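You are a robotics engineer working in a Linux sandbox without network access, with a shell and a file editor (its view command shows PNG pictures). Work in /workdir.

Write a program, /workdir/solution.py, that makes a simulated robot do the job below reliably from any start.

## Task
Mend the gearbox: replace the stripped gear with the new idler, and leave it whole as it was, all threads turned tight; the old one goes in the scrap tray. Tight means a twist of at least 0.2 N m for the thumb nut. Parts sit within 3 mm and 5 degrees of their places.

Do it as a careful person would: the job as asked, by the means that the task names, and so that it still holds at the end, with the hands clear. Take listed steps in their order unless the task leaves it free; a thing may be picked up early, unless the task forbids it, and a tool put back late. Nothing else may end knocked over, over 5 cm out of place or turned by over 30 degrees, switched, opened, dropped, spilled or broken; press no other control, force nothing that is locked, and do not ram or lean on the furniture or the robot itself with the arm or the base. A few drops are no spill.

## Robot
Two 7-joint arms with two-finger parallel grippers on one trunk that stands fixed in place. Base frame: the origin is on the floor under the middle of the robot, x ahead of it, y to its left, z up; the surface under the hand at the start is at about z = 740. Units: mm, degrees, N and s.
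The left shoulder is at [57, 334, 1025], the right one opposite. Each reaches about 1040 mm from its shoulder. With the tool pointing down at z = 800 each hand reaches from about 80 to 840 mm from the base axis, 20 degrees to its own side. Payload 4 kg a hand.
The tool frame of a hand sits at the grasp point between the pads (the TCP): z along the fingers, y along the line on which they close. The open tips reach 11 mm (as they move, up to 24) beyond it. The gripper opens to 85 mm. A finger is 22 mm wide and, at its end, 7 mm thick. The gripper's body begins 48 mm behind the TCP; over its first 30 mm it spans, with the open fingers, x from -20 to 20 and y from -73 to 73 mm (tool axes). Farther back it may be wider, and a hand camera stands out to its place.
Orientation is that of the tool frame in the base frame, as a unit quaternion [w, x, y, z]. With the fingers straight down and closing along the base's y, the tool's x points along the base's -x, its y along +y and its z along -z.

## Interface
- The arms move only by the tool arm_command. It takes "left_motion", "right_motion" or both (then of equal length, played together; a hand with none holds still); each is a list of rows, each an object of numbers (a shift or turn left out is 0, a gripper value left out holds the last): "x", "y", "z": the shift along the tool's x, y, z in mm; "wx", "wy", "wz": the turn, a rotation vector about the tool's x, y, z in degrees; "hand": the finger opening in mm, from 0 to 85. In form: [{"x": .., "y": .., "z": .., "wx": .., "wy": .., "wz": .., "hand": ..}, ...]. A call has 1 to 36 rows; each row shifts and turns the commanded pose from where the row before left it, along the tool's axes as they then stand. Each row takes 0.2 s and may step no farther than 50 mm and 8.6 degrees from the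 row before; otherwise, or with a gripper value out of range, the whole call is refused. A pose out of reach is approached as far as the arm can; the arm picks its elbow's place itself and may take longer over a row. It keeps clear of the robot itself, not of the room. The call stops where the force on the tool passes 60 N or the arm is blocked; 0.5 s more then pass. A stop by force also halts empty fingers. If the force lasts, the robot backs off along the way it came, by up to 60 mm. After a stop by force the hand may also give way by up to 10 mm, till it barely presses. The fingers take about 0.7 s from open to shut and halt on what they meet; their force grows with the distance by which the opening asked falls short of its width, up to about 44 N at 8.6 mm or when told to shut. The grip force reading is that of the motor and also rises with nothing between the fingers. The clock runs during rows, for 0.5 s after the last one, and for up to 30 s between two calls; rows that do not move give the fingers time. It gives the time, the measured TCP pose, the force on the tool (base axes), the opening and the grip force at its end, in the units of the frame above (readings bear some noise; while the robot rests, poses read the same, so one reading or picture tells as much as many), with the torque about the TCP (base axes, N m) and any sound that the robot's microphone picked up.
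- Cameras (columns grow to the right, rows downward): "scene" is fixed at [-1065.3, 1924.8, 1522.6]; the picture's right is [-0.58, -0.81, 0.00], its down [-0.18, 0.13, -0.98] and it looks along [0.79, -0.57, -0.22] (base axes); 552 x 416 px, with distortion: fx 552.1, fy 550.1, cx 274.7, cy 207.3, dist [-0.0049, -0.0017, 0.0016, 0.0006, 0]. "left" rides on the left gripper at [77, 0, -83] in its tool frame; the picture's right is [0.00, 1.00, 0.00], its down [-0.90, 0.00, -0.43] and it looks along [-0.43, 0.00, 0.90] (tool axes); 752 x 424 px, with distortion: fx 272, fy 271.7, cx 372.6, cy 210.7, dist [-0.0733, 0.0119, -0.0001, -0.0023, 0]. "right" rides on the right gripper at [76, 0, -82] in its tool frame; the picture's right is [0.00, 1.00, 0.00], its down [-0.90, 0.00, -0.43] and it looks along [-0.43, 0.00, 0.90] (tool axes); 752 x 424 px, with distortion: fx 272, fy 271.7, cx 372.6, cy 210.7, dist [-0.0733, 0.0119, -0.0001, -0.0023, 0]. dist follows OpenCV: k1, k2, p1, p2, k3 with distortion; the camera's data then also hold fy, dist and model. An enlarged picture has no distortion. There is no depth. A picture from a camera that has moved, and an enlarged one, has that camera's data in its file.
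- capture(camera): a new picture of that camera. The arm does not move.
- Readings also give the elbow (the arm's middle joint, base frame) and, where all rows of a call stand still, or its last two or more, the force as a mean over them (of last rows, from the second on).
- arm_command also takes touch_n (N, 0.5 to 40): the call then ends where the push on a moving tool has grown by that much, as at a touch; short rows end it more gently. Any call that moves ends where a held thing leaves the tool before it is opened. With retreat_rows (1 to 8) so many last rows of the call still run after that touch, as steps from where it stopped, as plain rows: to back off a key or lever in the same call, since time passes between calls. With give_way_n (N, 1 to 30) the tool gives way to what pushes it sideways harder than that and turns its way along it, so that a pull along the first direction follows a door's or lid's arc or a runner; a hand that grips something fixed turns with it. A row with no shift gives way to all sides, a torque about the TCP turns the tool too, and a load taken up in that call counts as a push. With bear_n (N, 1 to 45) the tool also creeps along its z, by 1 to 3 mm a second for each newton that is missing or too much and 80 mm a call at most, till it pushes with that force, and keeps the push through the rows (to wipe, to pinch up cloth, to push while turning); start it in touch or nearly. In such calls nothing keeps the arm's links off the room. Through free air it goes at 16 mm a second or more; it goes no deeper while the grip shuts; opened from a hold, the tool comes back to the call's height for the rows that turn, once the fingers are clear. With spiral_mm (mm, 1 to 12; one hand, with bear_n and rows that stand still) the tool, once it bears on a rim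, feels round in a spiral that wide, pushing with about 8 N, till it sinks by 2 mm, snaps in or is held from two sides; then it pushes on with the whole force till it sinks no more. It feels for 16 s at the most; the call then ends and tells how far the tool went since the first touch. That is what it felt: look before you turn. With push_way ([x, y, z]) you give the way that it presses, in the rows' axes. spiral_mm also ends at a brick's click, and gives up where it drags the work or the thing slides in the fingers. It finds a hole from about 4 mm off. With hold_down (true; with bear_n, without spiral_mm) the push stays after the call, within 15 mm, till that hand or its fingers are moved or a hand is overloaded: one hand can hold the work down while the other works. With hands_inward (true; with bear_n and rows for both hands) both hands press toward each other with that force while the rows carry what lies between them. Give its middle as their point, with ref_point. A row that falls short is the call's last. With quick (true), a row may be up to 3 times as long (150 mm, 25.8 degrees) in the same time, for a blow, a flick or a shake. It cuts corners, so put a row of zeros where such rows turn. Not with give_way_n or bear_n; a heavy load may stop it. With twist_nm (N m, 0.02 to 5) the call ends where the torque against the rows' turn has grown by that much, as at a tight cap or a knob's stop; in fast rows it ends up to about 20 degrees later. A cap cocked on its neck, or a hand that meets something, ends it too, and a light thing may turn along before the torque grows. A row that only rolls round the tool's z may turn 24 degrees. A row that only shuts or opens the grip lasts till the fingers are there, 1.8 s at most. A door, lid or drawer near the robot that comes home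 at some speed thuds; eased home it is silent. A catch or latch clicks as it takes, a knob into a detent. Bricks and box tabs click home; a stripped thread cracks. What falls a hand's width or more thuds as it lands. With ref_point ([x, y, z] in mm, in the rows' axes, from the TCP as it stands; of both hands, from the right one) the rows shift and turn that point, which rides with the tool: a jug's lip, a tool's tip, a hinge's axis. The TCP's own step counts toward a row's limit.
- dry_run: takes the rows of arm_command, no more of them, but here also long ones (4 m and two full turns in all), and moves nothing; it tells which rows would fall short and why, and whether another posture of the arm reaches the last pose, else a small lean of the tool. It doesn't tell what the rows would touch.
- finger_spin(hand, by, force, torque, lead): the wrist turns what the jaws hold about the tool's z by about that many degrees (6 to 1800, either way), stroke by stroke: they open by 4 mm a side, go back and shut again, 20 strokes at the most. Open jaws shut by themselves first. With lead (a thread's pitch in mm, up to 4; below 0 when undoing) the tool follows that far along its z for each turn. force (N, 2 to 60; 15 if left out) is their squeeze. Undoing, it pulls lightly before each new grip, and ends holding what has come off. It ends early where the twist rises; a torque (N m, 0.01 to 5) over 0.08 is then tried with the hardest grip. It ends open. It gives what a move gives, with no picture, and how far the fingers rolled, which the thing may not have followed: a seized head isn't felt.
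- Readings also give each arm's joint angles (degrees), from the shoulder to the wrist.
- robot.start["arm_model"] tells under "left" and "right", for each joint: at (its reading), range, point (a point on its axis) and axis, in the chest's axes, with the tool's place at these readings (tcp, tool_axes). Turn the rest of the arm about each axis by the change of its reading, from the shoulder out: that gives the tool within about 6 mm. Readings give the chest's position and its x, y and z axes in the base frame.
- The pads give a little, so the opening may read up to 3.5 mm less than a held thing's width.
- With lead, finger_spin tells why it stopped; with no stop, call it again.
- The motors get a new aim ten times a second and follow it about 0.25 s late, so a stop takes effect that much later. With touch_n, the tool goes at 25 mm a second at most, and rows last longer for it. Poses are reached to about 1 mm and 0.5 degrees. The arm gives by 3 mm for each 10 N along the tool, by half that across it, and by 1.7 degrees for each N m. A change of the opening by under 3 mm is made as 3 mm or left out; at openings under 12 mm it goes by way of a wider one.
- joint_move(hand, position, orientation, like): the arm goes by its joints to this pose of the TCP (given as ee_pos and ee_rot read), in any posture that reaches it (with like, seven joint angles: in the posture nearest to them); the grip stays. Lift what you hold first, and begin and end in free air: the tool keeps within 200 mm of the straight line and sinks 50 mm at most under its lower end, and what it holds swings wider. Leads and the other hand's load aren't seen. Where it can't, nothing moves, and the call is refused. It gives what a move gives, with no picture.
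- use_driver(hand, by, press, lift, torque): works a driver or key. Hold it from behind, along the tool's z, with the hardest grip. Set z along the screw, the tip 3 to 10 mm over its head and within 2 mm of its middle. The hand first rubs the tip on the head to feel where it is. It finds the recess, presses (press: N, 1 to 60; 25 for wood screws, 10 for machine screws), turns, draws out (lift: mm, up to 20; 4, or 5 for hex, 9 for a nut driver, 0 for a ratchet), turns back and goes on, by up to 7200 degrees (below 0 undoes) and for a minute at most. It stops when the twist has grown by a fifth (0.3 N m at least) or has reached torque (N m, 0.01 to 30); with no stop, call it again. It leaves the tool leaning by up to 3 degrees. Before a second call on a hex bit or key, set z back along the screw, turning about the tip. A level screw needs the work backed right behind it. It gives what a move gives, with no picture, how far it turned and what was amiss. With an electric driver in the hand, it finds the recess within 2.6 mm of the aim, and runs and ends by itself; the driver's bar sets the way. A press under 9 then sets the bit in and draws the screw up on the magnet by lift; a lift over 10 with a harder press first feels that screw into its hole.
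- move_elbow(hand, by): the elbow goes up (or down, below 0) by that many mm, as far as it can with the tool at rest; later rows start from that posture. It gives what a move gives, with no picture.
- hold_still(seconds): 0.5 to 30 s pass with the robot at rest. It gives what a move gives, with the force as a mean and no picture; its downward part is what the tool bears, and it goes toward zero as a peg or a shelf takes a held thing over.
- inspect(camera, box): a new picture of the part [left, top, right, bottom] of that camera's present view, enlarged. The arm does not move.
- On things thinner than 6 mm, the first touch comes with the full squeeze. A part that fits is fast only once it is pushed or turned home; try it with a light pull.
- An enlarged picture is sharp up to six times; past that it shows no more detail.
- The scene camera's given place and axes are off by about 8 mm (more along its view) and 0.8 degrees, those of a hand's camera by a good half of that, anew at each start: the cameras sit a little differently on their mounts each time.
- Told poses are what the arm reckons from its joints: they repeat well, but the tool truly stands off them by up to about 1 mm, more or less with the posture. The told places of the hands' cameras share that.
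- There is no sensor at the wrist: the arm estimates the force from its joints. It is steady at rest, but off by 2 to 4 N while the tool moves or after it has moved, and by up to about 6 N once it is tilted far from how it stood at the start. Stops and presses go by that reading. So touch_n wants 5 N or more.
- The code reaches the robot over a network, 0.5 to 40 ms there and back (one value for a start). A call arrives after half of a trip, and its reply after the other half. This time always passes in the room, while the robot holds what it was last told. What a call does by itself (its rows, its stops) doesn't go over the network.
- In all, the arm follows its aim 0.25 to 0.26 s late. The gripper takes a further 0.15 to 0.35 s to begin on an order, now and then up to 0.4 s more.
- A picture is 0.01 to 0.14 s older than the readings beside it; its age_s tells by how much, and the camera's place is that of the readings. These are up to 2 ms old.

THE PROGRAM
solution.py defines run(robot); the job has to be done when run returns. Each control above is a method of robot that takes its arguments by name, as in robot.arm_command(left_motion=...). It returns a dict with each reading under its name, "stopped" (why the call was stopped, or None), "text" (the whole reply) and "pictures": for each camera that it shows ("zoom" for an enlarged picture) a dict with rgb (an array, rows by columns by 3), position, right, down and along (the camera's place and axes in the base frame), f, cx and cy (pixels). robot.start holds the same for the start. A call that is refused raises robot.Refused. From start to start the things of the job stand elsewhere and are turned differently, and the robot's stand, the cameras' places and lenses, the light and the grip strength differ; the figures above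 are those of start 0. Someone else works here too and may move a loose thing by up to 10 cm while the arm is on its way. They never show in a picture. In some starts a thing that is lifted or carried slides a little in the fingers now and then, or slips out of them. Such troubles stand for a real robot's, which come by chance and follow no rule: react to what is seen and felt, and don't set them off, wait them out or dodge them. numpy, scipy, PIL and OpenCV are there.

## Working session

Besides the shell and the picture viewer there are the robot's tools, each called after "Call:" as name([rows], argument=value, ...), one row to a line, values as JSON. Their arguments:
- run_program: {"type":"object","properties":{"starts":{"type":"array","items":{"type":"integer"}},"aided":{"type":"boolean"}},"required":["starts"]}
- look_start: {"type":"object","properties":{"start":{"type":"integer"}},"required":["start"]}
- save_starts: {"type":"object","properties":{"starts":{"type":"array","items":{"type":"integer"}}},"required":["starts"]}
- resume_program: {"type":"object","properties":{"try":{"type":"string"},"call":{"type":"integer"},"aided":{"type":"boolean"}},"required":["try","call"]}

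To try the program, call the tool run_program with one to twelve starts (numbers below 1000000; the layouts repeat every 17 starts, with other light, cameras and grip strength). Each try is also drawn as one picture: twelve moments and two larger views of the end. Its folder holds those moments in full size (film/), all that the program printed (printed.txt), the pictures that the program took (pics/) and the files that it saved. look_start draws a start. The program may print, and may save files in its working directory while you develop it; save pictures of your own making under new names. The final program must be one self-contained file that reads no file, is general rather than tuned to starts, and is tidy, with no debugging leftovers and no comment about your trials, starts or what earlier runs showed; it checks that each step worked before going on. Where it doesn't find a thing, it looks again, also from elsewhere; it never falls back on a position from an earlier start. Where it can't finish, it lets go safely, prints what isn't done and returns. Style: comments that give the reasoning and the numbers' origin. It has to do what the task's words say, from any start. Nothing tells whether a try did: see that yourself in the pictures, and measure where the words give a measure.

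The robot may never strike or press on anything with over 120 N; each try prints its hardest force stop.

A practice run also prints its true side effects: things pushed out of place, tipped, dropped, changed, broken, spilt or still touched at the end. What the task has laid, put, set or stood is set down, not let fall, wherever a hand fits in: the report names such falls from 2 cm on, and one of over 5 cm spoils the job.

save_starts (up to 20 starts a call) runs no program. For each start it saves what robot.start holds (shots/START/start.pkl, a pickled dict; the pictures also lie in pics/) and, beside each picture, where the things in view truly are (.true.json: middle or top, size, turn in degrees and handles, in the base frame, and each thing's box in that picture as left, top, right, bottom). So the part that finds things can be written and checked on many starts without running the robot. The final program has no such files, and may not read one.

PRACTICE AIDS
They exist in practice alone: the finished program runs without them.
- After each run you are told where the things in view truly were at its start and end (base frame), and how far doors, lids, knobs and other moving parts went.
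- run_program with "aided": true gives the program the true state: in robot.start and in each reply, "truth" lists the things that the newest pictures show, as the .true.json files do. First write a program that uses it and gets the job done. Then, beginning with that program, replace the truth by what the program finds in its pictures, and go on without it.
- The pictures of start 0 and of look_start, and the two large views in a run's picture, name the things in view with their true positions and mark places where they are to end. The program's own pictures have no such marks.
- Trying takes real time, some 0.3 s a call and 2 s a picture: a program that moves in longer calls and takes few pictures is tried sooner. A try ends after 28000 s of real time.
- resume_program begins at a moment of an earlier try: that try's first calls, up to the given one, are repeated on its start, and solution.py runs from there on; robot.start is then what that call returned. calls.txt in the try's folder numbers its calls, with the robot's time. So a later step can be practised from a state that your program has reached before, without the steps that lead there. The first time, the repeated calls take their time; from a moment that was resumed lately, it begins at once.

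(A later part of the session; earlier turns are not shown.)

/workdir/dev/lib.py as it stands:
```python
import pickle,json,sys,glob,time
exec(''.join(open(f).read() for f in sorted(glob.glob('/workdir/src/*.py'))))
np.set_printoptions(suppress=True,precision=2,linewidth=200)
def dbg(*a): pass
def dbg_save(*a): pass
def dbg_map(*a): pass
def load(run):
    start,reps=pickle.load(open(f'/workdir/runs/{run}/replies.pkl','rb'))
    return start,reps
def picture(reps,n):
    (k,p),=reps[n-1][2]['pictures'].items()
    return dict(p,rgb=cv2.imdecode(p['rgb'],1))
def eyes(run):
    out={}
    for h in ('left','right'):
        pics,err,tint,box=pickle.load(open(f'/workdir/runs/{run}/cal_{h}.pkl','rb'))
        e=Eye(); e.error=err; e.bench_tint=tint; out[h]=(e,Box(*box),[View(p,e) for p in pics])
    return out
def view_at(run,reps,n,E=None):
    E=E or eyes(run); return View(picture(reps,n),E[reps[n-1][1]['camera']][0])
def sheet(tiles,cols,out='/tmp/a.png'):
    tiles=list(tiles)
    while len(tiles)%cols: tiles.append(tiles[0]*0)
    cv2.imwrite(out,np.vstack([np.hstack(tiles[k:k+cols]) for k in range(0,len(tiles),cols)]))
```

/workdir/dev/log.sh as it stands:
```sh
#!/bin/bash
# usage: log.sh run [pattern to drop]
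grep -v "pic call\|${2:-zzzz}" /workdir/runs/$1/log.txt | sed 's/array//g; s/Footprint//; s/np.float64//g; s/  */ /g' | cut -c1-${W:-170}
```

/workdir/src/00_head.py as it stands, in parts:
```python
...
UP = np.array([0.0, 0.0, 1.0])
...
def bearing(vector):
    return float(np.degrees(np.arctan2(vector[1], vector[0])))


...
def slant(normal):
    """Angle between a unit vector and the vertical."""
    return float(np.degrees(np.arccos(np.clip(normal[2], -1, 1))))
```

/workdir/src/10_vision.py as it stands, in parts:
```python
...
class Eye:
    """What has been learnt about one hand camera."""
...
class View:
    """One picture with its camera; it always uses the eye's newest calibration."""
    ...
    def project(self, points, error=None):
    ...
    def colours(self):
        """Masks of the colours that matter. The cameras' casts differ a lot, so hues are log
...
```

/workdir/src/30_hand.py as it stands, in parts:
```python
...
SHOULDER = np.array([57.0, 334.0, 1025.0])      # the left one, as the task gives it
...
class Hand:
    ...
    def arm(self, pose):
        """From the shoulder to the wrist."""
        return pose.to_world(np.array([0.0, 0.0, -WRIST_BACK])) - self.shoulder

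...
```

```bash
cd /workdir && sed -n 1,48p src/55_rescue.py; cat dev/debug_tail.py; ls runs | tail -40; nproc
```

```text
# ---------------------------------------------------------------------------- fetching
LEAN_RANGE = (-58.0, 37.0)      # beyond these the gripper or the camera comes too near the bench

# A way to hold a fallen part: the tool's axes, the index of the cylinder between the pads, the
# tool's lean when the part is set down again, and the part's slant then (None: as it comes).
Way = namedtuple("Way", "axes handle lean slant")


def ways_to_hold(kind, lie):
    """Across a cylinder, the pads hold the part square, and leaning the tool over turns it: from
    upside down onto its side, and from there upright. Where there is no room for that, a round
    part is pinched from any side, just to fetch it out."""
    widest = int(np.argmax([radius for radius, _, _ in kind.body]))
    frame = turn(bearing(lie.axis) * UP) @ turn([0.0, slant(lie.axis), 0.0])
    for spin in range(0, 360, 15):
        for lean in range(-180, 180, 10):
            axes = frame @ Pose(None, spin, lean_tilt(lean)).axes
            if slant(-axes[:, 2]) < -LEAN_RANGE[0] and abs(axes[2, 1]) < 0.6:
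                for tip, handle in [(0, 0)] if kind is COVER else {(0, 0), (0, widest), (90, widest), (180, widest)}:
                    if LEAN_RANGE[0] < lean - np.sign(lean) * tip < LEAN_RANGE[1]:
                        yield Way(axes, handle, lean - np.sign(lean) * tip, tip)
        for lean in () if kind is COVER else (0, 20, -20):
            yield Way(Pose(None, spin, lean_tilt(lean)).axes, widest, lean, None)


def place_in_pads(kind, lie, way):
    """Where the tool has to be, how wide the part is there, and how much of it the pads cover
    (in mm). The part goes as deep as it can while the fingertips clear what it rests on, both
    now and when it is set down."""
    _, top, foot = kind.body[way.handle]
    middle, axis = lie.face - lie.axis * (top + foot) / 2, lie.axis @ way.axes
    shapes = [(shape - middle) @ way.axes for shape in lie.shapes(kind)]
    body = np.vstack(shapes)
    across = (body if way.slant is None else shapes[way.handle])[:, 1]
    width = float(np.ptp(across))
    tips, end = finger_outline(width)[:12], tip_reach(width)
    limits = [(-axes[2], body) for axes in (way.axes, Pose(None, 0.0, lean_tilt(way.lean)).axes)]
    if way.handle == 0 and kind is not NUT:
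        limits.append((-axis, shapes[0]))       # the disc or plate beneath the hub
    at = np.array([0.0, -(across.max() + across.min()) / 2, end - 8.0])
    for down, points in limits:
        in_pad = down * [1, 0, 1]
        at += max(0.0, (tips @ down).max() + 1.5 - ((at + points) @ down).max()) * in_pad / (in_pad @ in_pad)
    line = at + np.outer(np.linspace(-0.5, 0.5, 21) * (foot - top), axis)
    covered = np.mean((np.abs(line[:, 0]) < 10.5) & (line[:, 2] < end - 0.5)) * (foot - top)
    return middle - way.axes @ at, width, float(covered)




# ======================================================================== development only
import pickle, time, traceback
np.set_printoptions(suppress=True, precision=2, linewidth=220)
_T = {'t': 0.0}
_log = open('log.txt', 'w')
def dbg(*a):
    print('%4.0f' % _T['t'], *a, file=_log); _log.flush()
def dbg_save(name, obj):
    views, box = obj
    pickle.dump(([v.picture for v in views], views[0].eye.error, views[0].eye.bench_tint, tuple(box)), open(name + '.pkl', 'wb'))
def dbg_map(job):
    m = job.map
    h = m.ground.copy()
    im = np.zeros(h.shape + (3,), np.uint8)
    im[m.top > 0] = (60, 60, 60); im[m.bare] = (60, 140, 60)
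    im[h > 0] = np.stack([h * 0 + 255, 255 - h * 0.9, h * 0.9], -1)[h > 0].astype(np.uint8)
    for p in m.things.values(): im[m.covered(p)] = im[m.covered(p)] // 2 + np.array([0, 0, 120], np.uint8)
    cv2.imwrite('map.png', cv2.resize(im[::-1, ::-1], None, fx=2, fy=2, interpolation=cv2.INTER_NEAREST))
_view_init = View.__init__
def _init(self, picture, eye):
    _view_init(self, picture, eye); self.picture = picture
View.__init__ = _init
class Spy:
    def __init__(s, robot):
        s._r = robot; s.start = robot.start; s.Refused = robot.Refused; s.replies = []; s.npic = 0
    def __getattr__(s, name):
        def call(**kw):
            r = getattr(s._r, name)(**kw)
            _T['t'] = r.get('time', _T['t'])
            s.replies.append((name, kw, r))
            extra = [x for x in r['text'].split('\n') if not x.startswith(('left_', 'right_', 'chest', 'time', 'left joints', 'right joints'))]
            if name == 'arm_command':
                extra = [x for x in extra if 'changed by as much' not in x]
                if extra: dbg('   call', len(s.replies), extra)
            elif name in ('capture', 'inspect'):
                dbg('   pic call', len(s.replies), name)
            return r
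        return call
_run = run
def run(robot):
    spy = Spy(robot)
    t0 = time.process_time()
    try:
        _run(spy)
    except Exception:
        print(traceback.format_exc()[-900:])
    print('time', _T['t'], 'calls', len(spy.replies), 'cpu %.0f' % (time.process_time() - t0))
    reps = []
    for name, kw, r in spy.replies:
        r = dict(r)
        if 'pictures' in r: r['pictures'] = {k: dict(v, rgb=cv2.imencode('.png', v['rgb'])[1]) for k, v in r['pictures'].items()}
        reps.append((name, kw, r))
    pickle.dump((dict(robot.start), reps), open('replies.pkl', 'wb'))
_LIES = []
def dbg_lie(job, hand, part, guess, views, lie):
    middle = lie.face - lie.axis * part.kind.height / 2
    truth = hand.robot.replies[-1][2].get('truth') or []
    name = {'cover': 'gearbox cover'}.get(part.kind.name, part.kind.name)
    if part.kind is COVER: middle = middle - SHAFT_AT * lie.frame[:, 0]
    near = sorted((t for t in truth if t['name'] == name), key=lambda t: gap(t['centre'], middle))[:1]
    t = near[0] if near else None
    dbg('LIE', len(_LIES), part.label, middle.round(1), 'slant %.0f az %.0f q %.2f' % (slant(lie.axis), bearing(lie.axis), lie.quality), ('| err %s tilt %s' % ((middle - t['centre']).round(0), t['tilt'])) if t else '')
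    wipe = [np.array(s) for o in job.parts if o is not part and not o.astray for s in o.shapes()[:len(o.kind.body)]]
    _LIES.append(dict(kind=part.kind.name, guess=guess, pics=[dict(v.picture, rgb=cv2.imencode('.png', v.rgb)[1]) for v in views], err=hand.eye.error, tint=hand.eye.bench_tint, bench=hand.bench, box=tuple(job.box), wipe=wipe, truth=t, lie=tuple(lie)))
    pickle.dump(_LIES, open('lies.pkl', 'wb'))
008_start0
009_start0
010_start0
011_start0
011_start10
011_start15
011_start16
011_start2
011_start8
012_start0
012_start16
012_start2
012_start8
013_start1
013_start10
013_start15
013_start3
013_start5
013_start7
013_start8
013_start9
014_start11
014_start12
014_start13
014_start14
014_start17
014_start18
014_start19
014_start20
014_start21
014_start22
014_start4
014_start6
016_start18
017_start18
017_start19
017_start20
017_start21
017_start22
017_start25
2
```

```bash
cd /workdir && for s in 20 21 25; do echo "--- $s"; W=210 dev/log.sh 017_start$s "tray\|idler\|calibr\|stroke\|gearbox" | tail -n +20 | head -90; done
```

```text
--- 20
 167 travel left [648. 232. 804.] yaw 90 [0. 0. 0.] top 853 stretch 606 off 0.5 
 170 set down thumb nut 1 [648. 232. 759.16] above -0.3 True
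 174 travel left [648.5 232. 811.16] yaw 90 [0. 0. 0.] top 799 stretch 608 off 0.4 
 174 examine thumb nut 1 [648.67 232.03 760.79] [0.17 0.03 1.63] q 1.00
 179 close thumb nut 1 [-0.16 -0.27 0.04] w 25.7 force 49.6 False
 180 RECOVERED 0
 182 travel left [650.67 249.47 820.41] yaw 90 [0. 0. 0.] top 804 stretch 609 off 0.6 
 184 DROPPED at [668.5 202.9 823.3]
 187 travel left [713.07 209.08 930. ] yaw 9 [ 0. -0. 0.] top 809 stretch 701 off 0.4 
 192 travel left [623.93 196.72 930. ] yaw 186 [ 0. -0. 0.] top 809 stretch 621 off 1.0 
 192 candidates thumb nut 1 [(0.84, ([688., 255.])), (0.61, ([688., 253.])), (0.16, ([534., 28.])), (0.15, ([534., 30.])), (0.12, ([688., 0.]))]
 195 travel left [687.74 270.38 855. ] yaw 273 [0. 0. 0.] top 809 stretch 649 off 0.4 
 199 travel left [700.46 246.35 855. ] yaw 143 [0. 0. 0.] top 799 stretch 664 off 1.0 
 203 travel left [673.88 252.05 855. ] yaw 13 [0. 0. 0.] top 799 stretch 638 off 1.3 
 203 LIE 0 thumb nut 1 [689. 256.4 749.7] slant 176 az -15 q 0.70 | err [-1. -1. 1.] tilt 180
 203 hold cost 20.1 left handle 0 to 180 lean 0 from yaw 60 [-3.86 -1.04 0. ] open 38.0 covered 8.4
 207 travel left [686.74 257.09 801.03] yaw 60 [-3.86 -1.04 0. ] top 801 stretch 619 off 0.9 
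 213 rescue thumb nut 1 touched False [-0.15 0.04 -0.17] w 26.4
 216 travel left [647.84 244.1 800.67] yaw 75 [0. 0. 0.] top 801 stretch 604 off 0.8 
 219 set down thumb nut 1 [648. 244. 759.16] above 0.5 True
 224 travel left [633.39 241.61 855. ] yaw 11 [0. 0. 0.] top 799 stretch 600 off 1.1 
 228 travel left [659.81 235.22 855. ] yaw 141 [0. 0. 0.] top 799 stretch 626 off 0.6 
 232 travel left [647.72 259.57 855. ] yaw 271 [0. 0. 0.] top 799 stretch 611 off 0.8 
 232 LIE 1 thumb nut 1 [648.6 245.1 749.2] slant 176 az -120 q 0.67 
 232 hold cost 16.5 left handle 0 to 90 lean 30 from yaw 197 [ 3.36 57.12 0. ] open 38.0 covered 8.4
 237 travel left [620.47 238.73 799.4 ] yaw 197 [ 3.36 57.12 0. ] top 802 stretch 352 off 0.6 
 244 rescue thumb nut 1 touched False [-0.5 0.01 0.65] w 26.1
 248 travel left [625.04 261. 805.7 ] yaw 201 [ 0. -30. 0.] top 810 stretch 714 off 1.1 
 252 set down thumb nut 1 [612. 256. 759.16] above -0.3 True
 258 travel left [611.04 270.8 855. ] yaw 272 [0. 0. 0.] top 802 stretch 575 off 0.2 
 262 travel left [623.37 246.56 855. ] yaw 142 [0. 0. 0.] top 799 stretch 590 off 0.9 
 266 travel left [596.88 252.69 855. ] yaw 12 [0. 0. 0.] top 799 stretch 563 off 0.3 
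 266 LIE 2 thumb nut 1 [614.6 248.3 753.7] slant 87 az -163 q 0.70 | err [-0. 0. 1.] tilt 90
 266 hold cost 2.9 left handle 0 to 0 lean 30 from yaw 197 [ 0. 56.54 0. ] open 38.0 covered 11.0
 274 travel left [583.7 238.87 797.88] yaw 197 [ 0. 56.54 0. ] top 804 stretch 333 off 0.9 
 280 rescue thumb nut 1 touched False [ 0.04 -0.96 -0.45] w 26.1
 290 travel left [626.9 257.07 803.31] yaw 0 [ 0. -30. 0.] top 807 stretch 425 off 0.8 
 293 set down thumb nut 1 [636. 256. 759.16] above 0.1 True
 299 travel left [636.1 256.33 811.16] yaw 60 [0. 0. 0.] top 801 stretch 592 off 0.7 
 299 examine thumb nut 1 [635.66 256.72 760.63] [-0.45 0.39 1.46] q 1.00
 304 close thumb nut 1 [-0.35 -0.28 -0.36] w 25.7 force 49.6 False
 305 RECOVERED 1
 307 travel left [652.89 217.19 822.99] yaw 60 [0. 0. 0.] top 804 stretch 617 off 0.9 
 310 DROPPED at [670.3 170.3 825.5]
 312 travel left [715.12 174.27 930. ] yaw 6 [ 0. -0. 0.] top 848 stretch 710 off 0.3 
 317 travel left [625.48 166.33 930. ] yaw 184 [ 0. -0. 0.] top 848 stretch 630 off 0.5 
 317 candidates thumb nut 1 [(0.77, ([650., 233.])), (0.65, ([653., 233.])), (0.18, ([530., 5.])), (0.06, ([530., 8.])), (-0.04, ([688., 5.]))]
 320 travel left [650.22 247.8 855. ] yaw 270 [0. 0. 0.] top 848 stretch 615 off 0.4 
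 324 travel left [661.84 223.22 855. ] yaw 140 [0. 0. 0.] top 804 stretch 630 off 0.3 
 328 travel left [635.54 230.11 855. ] yaw 10 [0. 0. 0.] top 804 stretch 604 off 0.6 
 328 LIE 3 thumb nut 1 [650.8 232.8 751.7] slant 63 az 113 q 0.87 | err [-0. -0. 1.] tilt 58
 328 hold cost 2.1 left handle 0 to 0 lean 20 from yaw 113 [ 0. 43.5 0. ] open 37.8 covered 11.0
 334 travel left [640.31 257.3 800.33] yaw 113 [ 0. 43.5 0. ] top 804 stretch 514 off 0.8 
 340 rescue thumb nut 1 touched False [-0.19 -0.11 0.31] w 25.7
 348 travel left [634.62 238.21 804.14] yaw 285 [ 0. -20. 0.] top 807 stretch 555 off 0.5 
 349 call 150 ['stopped in row 4 (left hand): the held thing left the tool; the commanded pose is now the measured one']
 349 MISHAP the thumb nut slipped out of the fingers
 360 travel left [679.23 246.58 930. ] yaw 12 [ 0. -0. 0.] top 801 stretch 664 off 0.7 
 365 travel left [590.77 230.02 930. ] yaw 189 [ 0. -0. 0.] top 799 stretch 584 off 0.4 
 365 candidates thumb nut 1 [(0.72, ([610., 311.])), (0.59, ([610., 311.]))]
 368 travel left [608.02 325.67 855. ] yaw 278 [0. 0. 0.] top 799 stretch 568 off 0.7 
 372 travel left [622.66 302.76 855. ] yaw 148 [0. 0. 0.] top 799 stretch 583 off 0.4 
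 376 travel left [595.7 306.27 855. ] yaw 18 [0. 0. 0.] top 799 stretch 557 off 0.5 
 376 LIE 4 thumb nut 1 [608. 317.3 749.2] slant 176 az -135 q 0.83 
 376 hold cost 12.9 left handle 0 to 90 lean 30 from yaw 225 [-0. 56. 0.] open 38.0 covered 9.4
 386 travel left [587.94 297.24 797.95] yaw 225 [-0. 56. 0.] top 801 stretch 416 off 0.8 
 392 rescue thumb nut 1 touched False [-0.69 -0.49 -0.06] w 25.7
 395 call 168 ['heard: thud', 'stopped in row 9 (left hand): the held thing left the tool; the commanded pose is now the measured one']
 395 MISHAP the thumb nut slipped out of the fingers
 396 call 169 ['heard: thud, thud, thud, thud']
 401 call 171 ['left hand out of reach, approached as far as the arm can: row 10 (row 10: joint 7 at its end (1 is at the shoulder); short by 2.0 mm and 3.0 degrees)']
 401 travel left [653.03 308.89 930. ] yaw 18 [ 0. -0. 0.] top 801 stretch 634 off 62.3 
 401 MISHAP the left arm didn't get where it was going (None)
 402 call 172 ['left hand out of reach, approached as far as the arm can: row 1 (row 1: joint 7 at its end (1 is at the shoulder); short by 4.0 mm and 7.0 degrees)']
 402 travel left [653.03 308.89 930. ] yaw 18 [ 0. -0. 0.] top 801 stretch 634 off 62.3 
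 402 MISHAP the left arm didn't get where it was going (None)
 403 call 173 ['left hand out of reach, approached as far as the arm can: row 1 (row 1: joint 7 at its end (1 is at the shoulder); short by 4.0 mm and 7.0 degrees)']
 403 travel left [653.03 308.89 930. ] yaw 18 [ 0. -0. 0.] top 801 stretch 634 off 62.2 
 403 MISHAP the left arm didn't get where it was going (None)
 403 FAILED it went wrong too often
 404 call 174 ['left hand out of reach, approached as far as the arm can: row 1 (row 1: joint 7 at its end (1 is at the shoulder); short by 35.0 mm and 7.0 degrees)']
 404 travel left [ 330. 470. 1100.] yaw 56 [0. 0. 0.] top 801 stretch 490 off 406.5 
--- 21
 164 travel left [636. 232. 804.] yaw 105 [0. 0. 0.] top 853 stretch 594 off 0.2 
 168 set down thumb nut 1 [636. 232. 759.28] above -0.3 True
 171 travel left [636.71 232.32 811.28] yaw 105 [0. 0. 0.] top 799 stretch 596 off 0.6 
 171 examine thumb nut 1 [636.28 232.4 760.43] [-0.43 0.09 1.16] q 1.00
 177 close thumb nut 1 [ 0.51 -0.46 0.62] w 25.6 force 45.1 False
 178 RECOVERED 0
 180 travel left [636.32 207.28 806.86] yaw 105 [0. 0. 0.] top 804 stretch 600 off 0.8 
 182 DROPPED at [613.1 251.4 809.7]
 185 travel left [657.19 260.41 930. ] yaw 13 [ 0. -0. 0.] top 799 stretch 641 off 0.8 
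 190 travel left [569.01 242.39 930. ] yaw 190 [ 0. -0. 0.] top 799 stretch 562 off 1.0 
 190 candidates thumb nut 1 [(0.89, ([631., 224.])), (0.67, ([631., 224.])), (-0.2, ([528., 49.]))]
 193 travel left [630.83 238.9 855. ] yaw 269 [0. 0. 0.] top 799 stretch 598 off 2.2 
 197 travel left [641.94 214.09 855. ] yaw 139 [0. 0. 0.] top 809 stretch 613 off 1.7 
 201 travel left [615.79 221.52 855. ] yaw 9 [0. 0. 0.] top 804 stretch 587 off 1.4 
 201 LIE 0 thumb nut 1 [631.1 226.9 751.3] slant 61 az -109 q 0.57 | err [0. 2. 2.] tilt 0
 201 hold cost 2.2 left handle 0 to 0 lean -50 from yaw 80 [-13.16 -10.01 0. ] open 37.9 covered 11.0
 206 travel left [620.93 218.67 806.24] yaw 80 [-13.16 -10.01 0. ] top 806 stretch 516 off 1.0 
 211 rescue thumb nut 1 touched False [-0.08 0.49 1.26] w 27.2
 216 travel left [632.41 246.27 802.27] yaw 105 [ 0. 50. 0.] top 808 stretch 534 off 0.4 
 219 set down thumb nut 1 [636. 232. 759.28] above 0.5 True
 224 travel left [636.14 231.94 811.28] yaw 105 [0. 0. 0.] top 801 stretch 596 off 1.0 
 224 examine thumb nut 1 [644.23 225.1 757.9 ] [ 8.09 -6.83 -1.38] q 0.33
 227 travel left [680.46 239.76 930. ] yaw 11 [ 0. -0. 0.] top 799 stretch 666 off 0.6 
 232 travel left [591.83 224.12 930. ] yaw 188 [ 0. -0. 0.] top 799 stretch 586 off 0.9 
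 232 candidates thumb nut 1 [(0.95, ([644., 229.])), (0.78, ([644., 229.])), (0.12, ([526., 94.])), (0.05, ([526., 49.])), (-0.06, ([529., 94.]))]
 235 travel left [643.67 244.44 855. ] yaw 270 [0. 0. 0.] top 799 stretch 610 off 0.6 
 239 travel left [655.12 219.77 855. ] yaw 140 [0. 0. 0.] top 809 stretch 625 off 0.4 
 243 travel left [628.87 226.86 855. ] yaw 10 [0. 0. 0.] top 804 stretch 598 off 0.2 
 243 LIE 1 thumb nut 1 [643.1 226.9 751.8] slant 63 az 70 q 0.89 | err [ 0. -1. 1.] tilt 58
 243 hold cost 2.1 left handle 0 to 0 lean 30 from yaw 70 [ 0. 32.56 0. ] open 37.9 covered 11.0
 248 travel left [650.7 247.51 801.3 ] yaw 70 [ 0. 32.56 0. ] top 804 stretch 656 off 0.6 
 253 rescue thumb nut 1 touched False [ 0.24 -0.22 -0.18] w 25.6
 256 call 112 ['stopped in row 4 (left hand): the held thing left the tool; the commanded pose is now the measured one']
 256 MISHAP the thumb nut slipped out of the fingers
 262 travel left [689.21 246.91 930. ] yaw 12 [ 0. -0. 0.] top 801 stretch 673 off 0.9 
 267 travel left [600.79 230.09 930. ] yaw 189 [ 0. -0. 0.] top 799 stretch 594 off 0.8 
 267 candidates thumb nut 1 [(0.86, ([660., 291.])), (0.65, ([660., 291.]))]
 270 travel left [658.45 305.92 855. ] yaw 276 [0. 0. 0.] top 799 stretch 618 off 0.7 
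 274 travel left [672.42 282.59 855. ] yaw 146 [0. 0. 0.] top 799 stretch 633 off 0.7 
 278 travel left [645.58 286.89 855. ] yaw 16 [0. 0. 0.] top 799 stretch 607 off 0.7 
 278 LIE 2 thumb nut 1 [659.5 294.5 749.3] slant 176 az -120 q 0.78 
 278 hold cost 12.9 left handle 0 to 90 lean 30 from yaw 211 [ 2.36 56.51 0. ] open 38.0 covered 8.4
 287 travel left [634.37 280.92 798.8 ] yaw 211 [ 2.36 56.51 0. ] top 802 stretch 397 off 1.0 
 293 rescue thumb nut 1 touched False [-0.54 0.56 -0.04] w 25.9
 297 call 130 ['stopped in row 12 (left hand): the held thing left the tool; the commanded pose is now the measured one']
 297 MISHAP the thumb nut slipped out of the fingers
 302 call 133 ['left hand out of reach, approached as far as the arm can: row 9 (row 9: joint 6, 7 at its end (1 is at the shoulder); short by 3.0 mm and 4.0 degrees)']
 302 travel left [670.71 287.89 930. ] yaw 16 [ 0. -0. 0.] top 801 stretch 652 off 67.7 
 302 MISHAP the left arm didn't get where it was going (None)
 303 call 134 ['left hand out of reach, approached as far as the arm can: row 1 (row 1: joint 6, 7 at its end (1 is at the shoulder); short by 4.0 mm and 7.0 degrees)']
 303 travel left [670.71 287.89 930. ] yaw 16 [ 0. -0. 0.] top 801 stretch 652 off 67.6 
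 303 MISHAP the left arm didn't get where it was going (None)
 304 call 135 ['left hand out of reach, approached as far as the arm can: row 1 (row 1: joint 6, 7 at its end (1 is at the shoulder); short by 4.0 mm and 7.0 degrees)']
 304 travel left [670.71 287.89 930. ] yaw 16 [ 0. -0. 0.] top 801 stretch 652 off 68.1 
 304 MISHAP the left arm didn't get where it was going (None)
 304 FAILED it went wrong too often
 304 call 136 ['left hand out of reach, approached as far as the arm can: row 1 (row 1: joint 6, 7 at its end (1 is at the shoulder); short by 22.0 mm and 5.0 degrees)']
 304 travel left [ 330. 470. 1100.] yaw 56 [0. 0. 0.] top 801 stretch 490 off 416.3 
--- 25
 167 travel left [444. 64. 804.] yaw 0 [0. 0. 0.] top 853 stretch 480 off 1.3 
 170 set down thumb nut 2 [444. 64. 759.66] above -1.3 True
 174 travel left [444.08 64.3 811.66] yaw 0 [0. 0. 0.] top 799 stretch 481 off 0.8 
 174 examine thumb nut 2 [444.35 64.58 760.93] [0.27 0.28 1.27] q 0.99
 179 close thumb nut 2 [ 0.04 -0.14 -0.26] w 26.0 force 49.9 False
 180 RECOVERED 0
 182 travel left [489.22 82.02 845. ] yaw -0 [0. 0. 0.] top 845 stretch 517 off 0.6 
 185 DROPPED at [439.1 78.6 848.4]
 186 travel left [482.81 67.9 930. ] yaw -12 [ 0. -0. 0.] top 804 stretch 546 off 0.8 
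 191 travel left [395.39 89.3 930. ] yaw 164 [ 0. -0. 0.] top 804 stretch 469 off 0.5 
 191 candidates thumb nut 2 [(0.9, ([477., 69.])), (0.69, ([477., 69.])), (0.17, ([284., -11.])), (0.08, ([284., 166.])), (-0.1, ([602., 69.]))]
 194 travel left [482.3 82.48 855. ] yaw 248 [0. 0. 0.] top 848 stretch 513 off 1.0 
 198 travel left [483.57 55.32 855. ] yaw 118 [0. 0. 0.] top 848 stretch 528 off 0.9 
 202 travel left [461.95 71.8 855. ] yaw -12 [0. 0. 0.] top 848 stretch 502 off 0.8 
 202 LIE 0 thumb nut 2 [480.1 68.1 752.2] slant 63 az 148 q 0.86 | err [-1. 0. 1.] tilt 58
 202 hold cost 2.1 left handle 0 to 0 lean 20 from yaw 148 [ 0. 43.43 0. ] open 38.0 covered 11.0
 210 travel left [457.41 82.01 805.24] yaw 148 [ 0. 43.43 0. ] top 816 stretch 261 off 0.9 
 216 rescue thumb nut 2 touched False [-0.26 -0.24 0.4 ] w 25.6
 225 travel left [425.96 65.97 804.26] yaw -15 [ 0. -20. 0.] top 835 stretch 366 off 0.8 
 228 set down thumb nut 2 [432. 64. 759.66] above 0.1 True
 233 travel left [431.44 63.81 811.66] yaw -15 [0. 0. 0.] top 801 stretch 472 off 0.6 
 233 examine thumb nut 2 [432.4 64.13 760.92] [0.96 0.31 1.26] q 0.98
 238 close thumb nut 2 [ 0.03 -0.03 -0.26] w 25.6 force 49.9 False
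 239 RECOVERED 1
 241 call 100 ['stopped in row 7 (left hand): the held thing left the tool; the commanded pose is now the measured one']
 241 MISHAP the thumb nut slipped out of the fingers
 246 travel left [488.76 66.7 930. ] yaw -12 [ 0. -0. 0.] top 848 stretch 551 off 0.3 
 251 travel left [401.24 87.7 930. ] yaw 164 [ 0. -0. 0.] top 848 stretch 474 off 0.8 
 251 candidates thumb nut 2 [(0.85, ([442., 142.])), (0.64, ([442., 142.])), (0.4, ([285., -13.])), (0.19, ([285., -10.])), (0.05, ([285., 165.]))]
 254 travel left [446.75 156.59 855. ] yaw 254 [0. 0. 0.] top 799 stretch 450 off 0.4 
 258 travel left [450.79 129.7 855. ] yaw 124 [0. 0. 0.] top 799 stretch 465 off 0.8 
 262 travel left [427.6 143.89 855. ] yaw -6 [0. 0. 0.] top 799 stretch 439 off 0.7 
 262 LIE 1 thumb nut 2 [441.5 145.7 752.7] slant 66 az -83 q 0.87 | err [-2. 1. 2.] tilt 58
 262 hold cost 2.3 left handle 0 to 0 lean -40 from yaw 106 [-14.05 -24.27 0. ] open 38.0 covered 10.5
 267 travel left [437.38 126.57 807.25] yaw 106 [-14.05 -24.27 0. ] top 807 stretch 494 off 0.3 
 274 rescue thumb nut 2 touched False [0.33 0.2 0.25] w 26.0
 280 travel left [408.98 108.13 802.99] yaw -15 [ 0. 40. 0.] top 809 stretch 611 off 0.9 
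 283 set down thumb nut 2 [396. 112. 759.66] above 0.7 True
 288 travel left [396.61 111.99 811.66] yaw -15 [0. 0. 0.] top 801 stretch 417 off 0.5 
 288 examine thumb nut 2 [393.44 113.09 760.82] [-3.18 1.09 1.16] q 0.99
 294 close thumb nut 2 [ 0.99 0.08 -0.16] w 26.0 force 49.7 False
 295 RECOVERED 1
 296 call 128 ['stopped in row 6 (left hand): the held thing left the tool; the commanded pose is now the measured one']
 296 MISHAP the thumb nut slipped out of the fingers
 301 travel left [472.47 78.25 930. ] yaw -12 [ 0. -0. 0.] top 804 stretch 533 off 0.9 
 306 travel left [384.93 99.15 930. ] yaw 164 [ 0. -0. 0.] top 804 stretch 457 off 0.7 
 306 candidates thumb nut 2 [(0.27, ([336., 106.])), (0.21, ([339., 104.])), (0.2, ([284., -1.])), (0.11, ([284., 174.])), (0.08, ([431., 221.]))]
 309 travel left [343.52 119.29 855. ] yaw 241 [0. 0. 0.] top 799 stretch 384 off 1.3 
 313 travel left [341.52 92.18 855. ] yaw 111 [0. 0. 0.] top 799 stretch 398 off 1.1 
 317 travel left [322.04 111.14 855. ] yaw -19 [0. 0. 0.] top 799 stretch 373 off 0.8 
 317 LIE 2 thumb nut 2 [298.7 114.7 819.2] slant 64 az -20 q 0.40 | err [-28. 6. 70.] tilt 180
 317 hold cost 2.1 left handle 0 to 0 lean -40 from yaw 160 [ 0. -23.67 0. ] open 38.0 covered 11.0
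 324 travel left [315.73 108.55 867.15] yaw 160 [ 0. -23.67 0. ] top 871 stretch 478 off 0.9 
 330 rescue thumb nut 2 touched False [-0.04 0.3 -0.07] w 0.0
 337 travel left [314.58 124.57 869.02] yaw 238 [0. 0. 0.] top 869 stretch 366 off 0.6 
 341 travel left [311.43 97.57 869.02] yaw 108 [0. 0. 0.] top 869 stretch 380 off 0.9 
 344 travel left [292.77 117.34 869.02] yaw -22 [0. 0. 0.] top 869 stretch 355 off 0.7 
 344 LIE 3 thumb nut 2 [287.2 121.8 828.2] slant 70 az -83 q 0.32 | err [-40. 13. 79.] tilt 180
 344 hold cost 2.3 left handle 0 to 0 lean -40 from yaw 97 [ 0. -30.29 0. ] open 38.0 covered 11.0
 350 travel left [289.7 100.15 873.84] yaw 97 [ 0. -30.29 0. ] top 880 stretch 477 off 0.5 
 356 rescue thumb nut 2 touched False [-0.36 0.63 -0.3 ] w 0.0
 364 travel left [274.5 118.95 877.59] yaw -24 [0. 0. 0.] top 880 stretch 346 off 1.0 
 368 travel left [292.44 98.52 855. ] yaw 106 [0. 0. 0.] top 878 stretch 361 off 0.4 
 372 travel left [296.56 125.4 877.59] yaw 236 [0. 0. 0.] top 878 stretch 356 off 1.0 
 372 LIE 4 thumb nut 2 [326.7 110.4 750.7] slant 172 az -111 q 0.94 | err [-0. 1. 2.] tilt 180
 372 hold cost 16.7 left handle 0 to 90 lean 30 from yaw 249 [ 0. 52. 0.] open 38.0 covered 10.5
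 376 travel left [317.17 85.22 799.69] yaw 249 [ 0. 52. 0.] top 801 stretch 508 off 0.5 
 382 rescue thumb nut 2 touched False [-0.6 -0.08 0.12] w 26.0
 389 call 170 ['stopped in row 26 (left hand): the held thing left the tool; the commanded pose is now the measured one']
 389 MISHAP the thumb nut slipped out of the fingers
 397 travel left [435.82 67.41 930. ] yaw -15 [ 0. -0. 0.] top 801 stretch 510 off 0.7 
 402 travel left [349.78 93.79 930. ] yaw 161 [ 0. -0. 0.] top 799 stretch 435 off 0.4 
 402 candidates thumb nut 2 [(0.98, ([400., 86.])), (0.78, ([400., 86.])), (0.18, ([425., 221.])), (0.02, ([425., 221.]))]
 404 travel left [406.85 99.09 855. ] yaw 244 [0. 0. 0.] top 799 stretch 444 off 0.5 
 408 travel left [406.43 71.91 855. ] yaw 114 [0. 0. 0.] top 799 stretch 458 off 0.3 
 412 travel left [385.87 89.71 855. ] yaw -16 [0. 0. 0.] top 799 stretch 433 off 0.6 
 412 LIE 5 thumb nut 2 [401.3 84.1 752.2] slant 63 az 113 q 0.91 | err [-1. 0. 1.] tilt 58
 412 hold cost 2.1 left handle 0 to 0 lean 10 from yaw 113 [-0. 53.5 0. ] open 37.8 covered 11.0
 419 travel left [389.29 112.16 798.64] yaw 113 [-0. 53.5 0. ] top 804 stretch 238 off 1.3 
 425 rescue thumb nut 2 touched False [ 0.72 -1.06 0.31] w 26.0
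 432 travel left [379.57 88.86 803.88] yaw -15 [ 0. -10. 0.] top 806 stretch 366 off 0.5 
 435 set down thumb nut 2 [384. 88. 759.66] above 0.7 True
 439 travel left [384.64 87.51 811.66] yaw -15 [0. 0. 0.] top 801 stretch 421 off 0.5 
 439 examine thumb nut 2 [385.49 87.7 760.87] [0.85 0.18 1.21] q 0.99
 444 close thumb nut 2 [-0.03 -0.59 0.24] w 26.0 force 49.7 False
 446 RECOVERED 1
 448 travel left [444.63 78.75 825.45] yaw -15 [0. 0. 0.] top 804 stretch 477 off 1.1 
 450 DROPPED at [494.2 82.9 827.9]
 452 travel left [538.53 75.19 930. ] yaw -8 [ 0. -0. 0.] top 848 stretch 587 off 1.1 
 457 travel left [449.87 90.61 930. ] yaw 168 [ 0. -0. 0.] top 848 stretch 509 off 1.5 
```

```bash
cd /workdir && cat > /tmp/w.py <<'E'
exec(open('/workdir/dev/lib.py').read())
import os
rows=[]
for run in sorted(os.listdir('/workdir/runs')):
    if run[:3] in ('014','017') and os.path.exists(f'/workdir/runs/{run}/replies.pkl'):
        start,reps=load(run)
        for n,(name,kw,r) in enumerate(reps):
            if name!='arm_command': continue
            h='left' if 'left_motion' in kw else 'right'
            w,x,y,z=r[h+'_ee_rot']; R=Rotation.from_quat([x,y,z,w]).as_matrix()
            rows.append((run,n+1,h,np.array(r[h+'_ee_pos']),R,np.array(r[h+'_joint angles']),np.array(r[h+'_elbow'])))
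pickle.dump(rows,open('/tmp/arm.pkl','wb'))
print(len(rows))
print(json.dumps(start['arm_model']['left'])[:1500])
print([ (k,v) for k,v in start.items() if k.startswith('chest')])
E
python3 /tmp/w.py
```

```text
3106
{"at": [-32.31, 19.94, -54.33, 83.66, 16.12, 84.77, 158.09], "range": [[-175.0, 175.0], [-126.0, 126.0], [-175.0, 175.0], [2.0, 145.0], [-175.0, 175.0], [-117.0, 117.0], [-175.0, 175.0]], "point": [[60.0, 330.0, -128.4], [57.1, 334.5, 0.0], [114.4, 378.3, 197.8], [172.9, 410.9, 397.3], [363.3, 327.8, 379.5], [461.1, 288.3, 369.6], [460.6, 288.2, 202.1]], "axis": [[0.0, 0.0, -1.0], [-0.5344, 0.8452, 0.0], [0.2882, 0.1823, 0.9401], [0.3339, 0.901, -0.2771], [0.9238, -0.3712, -0.0938], [0.3728, 0.9279, -0.0006], [-0.0026, 0.0004, -1.0]], "slides": [false, false, false, false, false, false, false], "tcp": [460.2, 288.2, 60.1], "tool_axes": [[-1.0, -0.0004, 0.0026], [-0.0004, 1.0, 0.0004], [-0.0026, 0.0004, -1.0]]}
[('chest position', [0.1, 0.1, 1024.9]), ('chest axes', [[1.0, 0.0, 0.0], [0.0, 1.0, 0.0], [0.0, 0.0, 1.0]])]
```

```bash
cd /workdir && cat > /tmp/w2.py <<'E'
exec(open('/workdir/dev/lib.py').read())
rows=pickle.load(open('/tmp/arm.pkl','rb'))
def info(h,p,R,el):
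    side=1 if h=='left' else -1
    sh=SHOULDER*[1,side,1]; w=p-309*R[:,2]; a=w-sh; d=np.linalg.norm(a); u=a/d
    up=UP-u*u[2]; up/=np.linalg.norm(up); out=side*np.cross(u,up)*-1
    e=el-sh; e=e-u*(e@u)
    return d,np.degrees(np.arctan2(e@out,e@up)),np.linalg.norm(el-sh),np.linalg.norm(el-w),bearing(a)*side
last=None
for run,n,h,p,R,q,el in rows:
    d,sw,l1,l2,b=info(h,p,R,el)
    tilt=slant(-R[:,2])
    if last is not None and np.abs(q-last).max()<25: continue
    last=q
    if run in('017_start25','017_start20','017_start19') and n>50 or run=='014_start4':
        print(run[4:],n,h[0],'d %.0f sw %.0f l %.0f %.0f bear %.0f tilt %.0f'%(d,sw,l1,l2,b,tilt),q.round(0).astype(int))
E
python3 /tmp/w2.py | awk 'NR%2==0' | head -120
```

```text
start4 2 l d 490 sw -1 l 421 315 bear 26 tilt 0 [-55   0 -27  97   0  83 152]
start4 7 r d 715 sw 24 l 424 314 bear -17 tilt 20 [ 12  68 -22  29   1  83  85]
start4 13 r d 706 sw -24 l 426 314 bear -41 tilt 20 [  49   65   29   36   -6   86 -101]
start4 18 l d 698 sw 38 l 423 314 bear -19 tilt 0 [  6  49 -44  37  32 101 157]
start4 26 l d 638 sw 8 l 423 315 bear -21 tilt 0 [ 17  50  -8  61   6  69 -14]
start4 32 l d 662 sw 34 l 424 314 bear -17 tilt 0 [  3  61 -38  52  34  75 144]
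start4 38 l d 660 sw 53 l 423 315 bear -16 tilt 0 [ -2  68 -56  53  52  79 137]
start4 41 l d 659 sw 54 l 423 315 bear -17 tilt 0 [ -2  68 -58  53  53  80 136]
start4 44 l d 659 sw 59 l 423 315 bear -17 tilt 0 [ -3  70 -63  53  58  82 135]
start4 47 l d 662 sw 53 l 424 315 bear -16 tilt 1 [ -2  68 -57  52  52  80 138]
start4 50 l d 658 sw 55 l 423 314 bear -17 tilt 0 [ -3  68 -59  54  54  80 136]
start4 53 l d 661 sw 55 l 424 314 bear -16 tilt 0 [ -3  69 -59  52  54  81 136]
start4 56 l d 660 sw 57 l 424 314 bear -17 tilt 0 [ -3  69 -61  53  56  82 135]
start4 59 l d 661 sw 50 l 423 315 bear -17 tilt 0 [ -2  67 -54  52  50  79 138]
start4 64 l d 568 sw -26 l 424 315 bear -15 tilt 0 [ 33  51  35  82 -32  57  39]
start4 69 r d 712 sw -22 l 425 315 bear -27 tilt 0 [ 33  66  26  33 -24  85 -94]
start4 75 r d 705 sw -43 l 425 314 bear -27 tilt 0 [ 39  70  49  37 -45  84 -87]
start4 78 r d 706 sw -37 l 425 314 bear -27 tilt 0 [ 37  68  42  36 -39  84 -89]
start4 81 r d 707 sw -34 l 425 314 bear -27 tilt 0 [ 36  68  39  36 -36  83 -90]
start4 84 r d 707 sw -36 l 425 314 bear -27 tilt 0 [ 37  68  41  36 -38  84 -90]
start4 87 r d 707 sw -44 l 425 315 bear -27 tilt 0 [ 38  70  49  36 -45  85 -87]
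start4 90 r d 709 sw -47 l 426 315 bear -27 tilt 0 [ 38  70  51  35 -48  87 -87]
start4 93 r d 706 sw -42 l 426 314 bear -27 tilt 0 [ 38  69  47  36 -43  85 -88]
start4 96 r d 708 sw -42 l 425 314 bear -27 tilt 0 [ 38  69  47  35 -43  86 -88]
start4 101 r d 566 sw 44 l 423 314 bear -14 tilt 0 [-12  59 -53  80  49  65 132]
start4 106 l d 691 sw -6 l 424 315 bear -22 tilt 0 [ 25  59   9  43  -8  78 162]
start4 117 r d 703 sw 55 l 425 314 bear -34 tilt 10 [ 21  71 -56  35  55  78 160]
start4 131 r d 489 sw -1 l 421 315 bear 27 tilt 0 [-97   1 -69  96   1  83 152]
start4 138 l d 690 sw 0 l 425 314 bear -22 tilt 0 [ 23  60   2  42  -2  78 167]
start4 166 l d 665 sw -51 l 425 314 bear -17 tilt 0 [ 37  64  59  54 -51  83 -79]
start4 175 l d 661 sw -55 l 425 315 bear -17 tilt 0 [ 38  67  63  55 -56  83 -78]
start4 179 l d 660 sw -51 l 426 314 bear -17 tilt 0 [ 37  65  58  56 -51  80 -78]
start4 182 l d 658 sw -54 l 425 314 bear -16 tilt 0 [ 38  66  61  56 -55  82 -78]
start4 185 l d 661 sw -49 l 425 314 bear -17 tilt 0 [ 36  65  57  55 -50  80 -79]
start4 188 l d 660 sw -46 l 425 315 bear -17 tilt 0 [ 36  64  53  56 -47  78 -80]
start4 191 l d 658 sw -50 l 425 315 bear -17 tilt 0 [ 37  66  58  56 -52  80 -78]
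start4 194 l d 660 sw -48 l 425 314 bear -17 tilt 0 [ 36  65  55  55 -49  79 -80]
start4 197 l d 660 sw -53 l 425 315 bear -17 tilt 0 [ 37  66  60  56 -53  81 -78]
start4 201 l d 659 sw -46 l 425 315 bear -17 tilt 0 [ 36  64  53  56 -48  78 -80]
start4 204 l d 660 sw -51 l 425 314 bear -17 tilt 0 [ 37  66  58  56 -52  80 -78]
start4 209 r d 568 sw 3 l 423 315 bear -14 tilt 0 [12 47 -3 81  3 53 -1]
start4 220 r d 709 sw 2 l 425 314 bear -27 tilt 0 [  27   66    2   33   -2   80 -101]
start4 227 r d 707 sw -37 l 425 315 bear -27 tilt 0 [ 37  68  41  36 -38  84 -89]
start4 230 r d 707 sw -39 l 425 315 bear -27 tilt 0 [ 37  69  44  36 -41  84 -89]
start4 233 r d 707 sw -38 l 425 315 bear -27 tilt 0 [ 37  69  44  36 -40  84 -89]
start4 236 r d 706 sw -39 l 425 314 bear -27 tilt 0 [ 38  69  44  36 -41  84 -88]
start4 239 r d 707 sw -39 l 425 315 bear -27 tilt 0 [ 37  69  44  36 -41  84 -88]
start4 242 r d 707 sw -41 l 425 314 bear -27 tilt 0 [ 38  69  46  36 -43  85 -88]
start4 245 r d 706 sw -35 l 425 314 bear -27 tilt 0 [ 37  68  40  36 -37  83 -89]
start4 249 r d 707 sw -39 l 425 315 bear -27 tilt 0 [ 37  69  44  36 -41  84 -88]
start4 252 r d 705 sw -43 l 425 314 bear -27 tilt 0 [ 38  70  48  37 -45  85 -86]
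start4 257 r d 492 sw 8 l 420 314 bear 26 tilt 0 [-107    6  -86   96    6   84  144]
start19 53 r d 663 sw 66 l 424 315 bear -29 tilt 0 [  8  73 -70  52  64  85 148]
start19 56 r d 662 sw 66 l 424 314 bear -29 tilt 0 [  8  73 -70  52  64  86 148]
start19 59 r d 662 sw 65 l 425 313 bear -29 tilt 0 [  8  72 -69  52  64  85 148]
start19 62 r d 663 sw 65 l 424 315 bear -29 tilt 0 [  8  72 -69  52  63  85 148]
start19 65 r d 662 sw 65 l 424 315 bear -29 tilt 0 [  8  72 -69  52  64  85 148]
start19 68 r d 662 sw 65 l 424 314 bear -29 tilt 0 [  8  72 -69  52  63  85 148]
start19 71 r d 662 sw 65 l 424 314 bear -29 tilt 0 [  8  72 -69  52  63  85 148]
start19 74 r d 661 sw 65 l 424 314 bear -29 tilt 0 [  8  72 -69  52  63  85 148]
start19 77 r d 662 sw 64 l 424 314 bear -29 tilt 0 [  8  72 -68  52  63  85 148]
start19 80 r d 662 sw 65 l 425 315 bear -29 tilt 0 [  8  72 -69  52  63  85 148]
start19 85 r d 664 sw 64 l 424 314 bear -29 tilt 0 [  8  72 -68  52  62  85 149]
start19 99 r d 683 sw 60 l 425 314 bear -29 tilt 0 [ 12  70 -63  44  57  87 129]
start19 104 r d 620 sw 20 l 423 315 bear -22 tilt 0 [  11   52  -24   66   20   66 -111]
start19 108 r d 607 sw 64 l 424 315 bear -24 tilt 0 [ -4  66 -72  69  61  82 124]
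start19 114 r d 621 sw 23 l 423 314 bear -22 tilt 0 [   9   52  -28   66 -156  -67   67]
start20 52 l d 659 sw -51 l 425 315 bear -16 tilt 0 [ 37  65  58  56 -52  81 -78]
start20 55 l d 660 sw -43 l 424 315 bear -17 tilt 0 [ 35  63  51  56 -45  78 -82]
start20 58 l d 659 sw -44 l 425 314 bear -16 tilt 0 [ 35  63  52  56 -46  78 -80]
start20 61 l d 659 sw -46 l 425 314 bear -17 tilt 0 [ 36  64  53  56 -47  79 -80]
start20 76 l d 701 sw 3 l 424 314 bear -11 tilt 0 [ 10  56   0  37   0  87 160]
start20 80 l d 651 sw -43 l 425 315 bear -6 tilt 0 [ 25  60  51  58 -44  79 -75]
start20 84 l d 637 sw 2 l 424 315 bear -7 tilt 0 [  6  51  -1  62   1  67 159]
start20 95 l d 599 sw 3 l 423 314 bear -9 tilt 0 [  7  46  -3  72   3  61 158]
start20 99 l d 610 sw -44 l 424 315 bear -7 tilt 0 [ 32  56  56  71 -46  74 -69]
start20 106 l d 713 sw 4 l 424 314 bear -1 tilt 30 [  0  73  -2  30 -10 104 -22]
start20 112 l d 592 sw 11 l 422 315 bear -9 tilt 1 [  2  46 -13  74  10  61  23]
start20 116 l d 334 sw 43 l 424 315 bear -32 tilt 57 [ -2  66 -46 128 -49 -90  27]
start20 126 l d 592 sw 13 l 423 314 bear -8 tilt 0 [ -1  51 -16  74  15  57 103]
start20 136 l d 628 sw -4 l 423 314 bear -16 tilt 0 [ 20  43   8  65  -5  72 -16]
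start20 140 l d 631 sw 4 l 423 316 bear -10 tilt 0 [ 8 51 -3 63  3 66 28]
start20 144 l d 515 sw 34 l 421 314 bear 13 tilt 43 [-37  60 -39  92 -19  30  99]
start20 153 l d 664 sw -0 l 423 315 bear -8 tilt 0 [  8  49   2  52  -2  79 161]
start20 157 l d 569 sw -47 l 425 314 bear -1 tilt 0 [ 31  54  61  82 -48  72 -63]
start20 161 l d 556 sw 2 l 423 315 bear -3 tilt 0 [  1  41  -2  84   1  55 159]
start20 168 l d 472 sw 4 l 423 314 bear -10 tilt 20 [   7   40   -4  102 -146  -26  116]
start25 51 l d 554 sw -52 l 425 315 bear -29 tilt 0 [ 62  58  66  86 -54  72 -65]
start25 54 l d 553 sw -52 l 426 314 bear -29 tilt 0 [ 62  58  66  86 -55  72 -64]
start25 57 l d 553 sw -46 l 425 315 bear -29 tilt 0 [ 60  55  59  86 -49  68 -67]
start25 60 l d 554 sw -52 l 425 315 bear -29 tilt 0 [ 62  58  66  86 -54  72 -64]
start25 77 l d 469 sw -18 l 423 315 bear -36 tilt 0 [ 66  25  43 104 -20  59   0]
start25 81 l d 528 sw -14 l 423 315 bear -33 tilt 0 [ 48  39  24  91 -18  54  45]
start25 85 l d 261 sw 65 l 423 315 bear -33 tilt 44 [-12  72 -71 141 -42 -75  67]
start25 94 l d 471 sw 24 l 424 315 bear -36 tilt 0 [ 14  42 -34 102  32  46 131]
start25 107 l d 451 sw -12 l 423 315 bear -25 tilt 0 [ 41  31  24 107 -17  46 -82]
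start25 111 l d 439 sw 29 l 422 314 bear -27 tilt 0 [ -6  38 -48 108  36  51 126]
start25 118 l d 610 sw 53 l 424 313 bear -27 tilt 40 [  4  72 -55  69  31  97 139]
start25 133 l d 457 sw 8 l 422 314 bear -35 tilt 0 [ 21  21 -18 105   8  55 -27]
start25 137 l d 399 sw 18 l 423 315 bear -40 tilt 0 [ 14  29 -36 116  25  42   4]
start25 141 l d 479 sw 16 l 423 315 bear -36 tilt 24 [ 19  37 -25 100   6  68 -26]
start25 149 l d 380 sw 16 l 422 315 bear -43 tilt 0 [ 15  24 -36 120  21  42   7]
start25 153 l d 477 sw 22 l 423 314 bear -57 tilt 30 [ 36  40 -32 100  28  78   2]
start25 161 l d 361 sw 16 l 422 315 bear -45 tilt 0 [ 18  24 -35 123  22  38   6]
start25 165 l d 507 sw -13 l 425 314 bear -70 tilt 52 [  81   56   18   95   21   71 -150]
start25 173 l d 509 sw 59 l 422 314 bear -35 tilt 0 [ -6  53 -80  93  52  80 115]
start25 177 l d 445 sw 9 l 422 315 bear -34 tilt 0 [  23   30  -15  108   10   44 -108]
start25 181 l d 433 sw 60 l 423 314 bear -37 tilt 0 [ -8  56 -79 109  60  71 103]
start25 188 l d 364 sw 34 l 423 315 bear -41 tilt 10 [  4  43 -53 122  68  41  91]
start25 200 l d 586 sw 47 l 423 314 bear -28 tilt 0 [ -1  51 -61  75  44  79 130]
start25 204 l d 530 sw 2 l 424 315 bear -39 tilt 0 [ 38  38  -1  90   0  52 -98]
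start25 208 l d 517 sw 51 l 424 314 bear -41 tilt 0 [  6  55 -65  91  52  69 118]
start25 215 l d 641 sw 46 l 426 314 bear -43 tilt 30 [  25   69  -49   60 -145  -96  154]
start25 221 l d 504 sw 45 l 424 315 bear -45 tilt 0 [  11   51  -61   94 -131  -65  169]
```

```bash
cd /workdir && cat > /tmp/l.py <<'E'
exec(open('/workdir/dev/lib.py').read())
tiles=[]
for run,k in (('017_start21',0),('017_start25',2),('017_start25',3),('017_start25',4)):
    L=pickle.load(open(f'/workdir/runs/{run}/lies.pkl','rb'))[k]
    e=Eye(); e.error=L['err']; e.bench_tint=L['tint']
    for p in L['pics']:
        v=View(dict(p,rgb=cv2.imdecode(p['rgb'],1)),e)
        c=v.project(np.array(L['truth']['centre'],float)).astype(int)
        im=v.rgb[...,::-1].copy()
        m=v.colours()['brass'].astype(np.uint8)
        cv2.drawContours(im,cv2.findContours(m,cv2.RETR_LIST,cv2.CHAIN_APPROX_NONE)[0],-1,(255,0,255),1)
        cv2.circle(im,tuple(int(x) for x in c),4,(0,0,255),1)
        tiles.append(cv2.resize(im,None,fx=0.6,fy=0.6,interpolation=cv2.INTER_AREA))
sheet(tiles,3)
E
python3 /tmp/l.py
```

```text
(no output)
```

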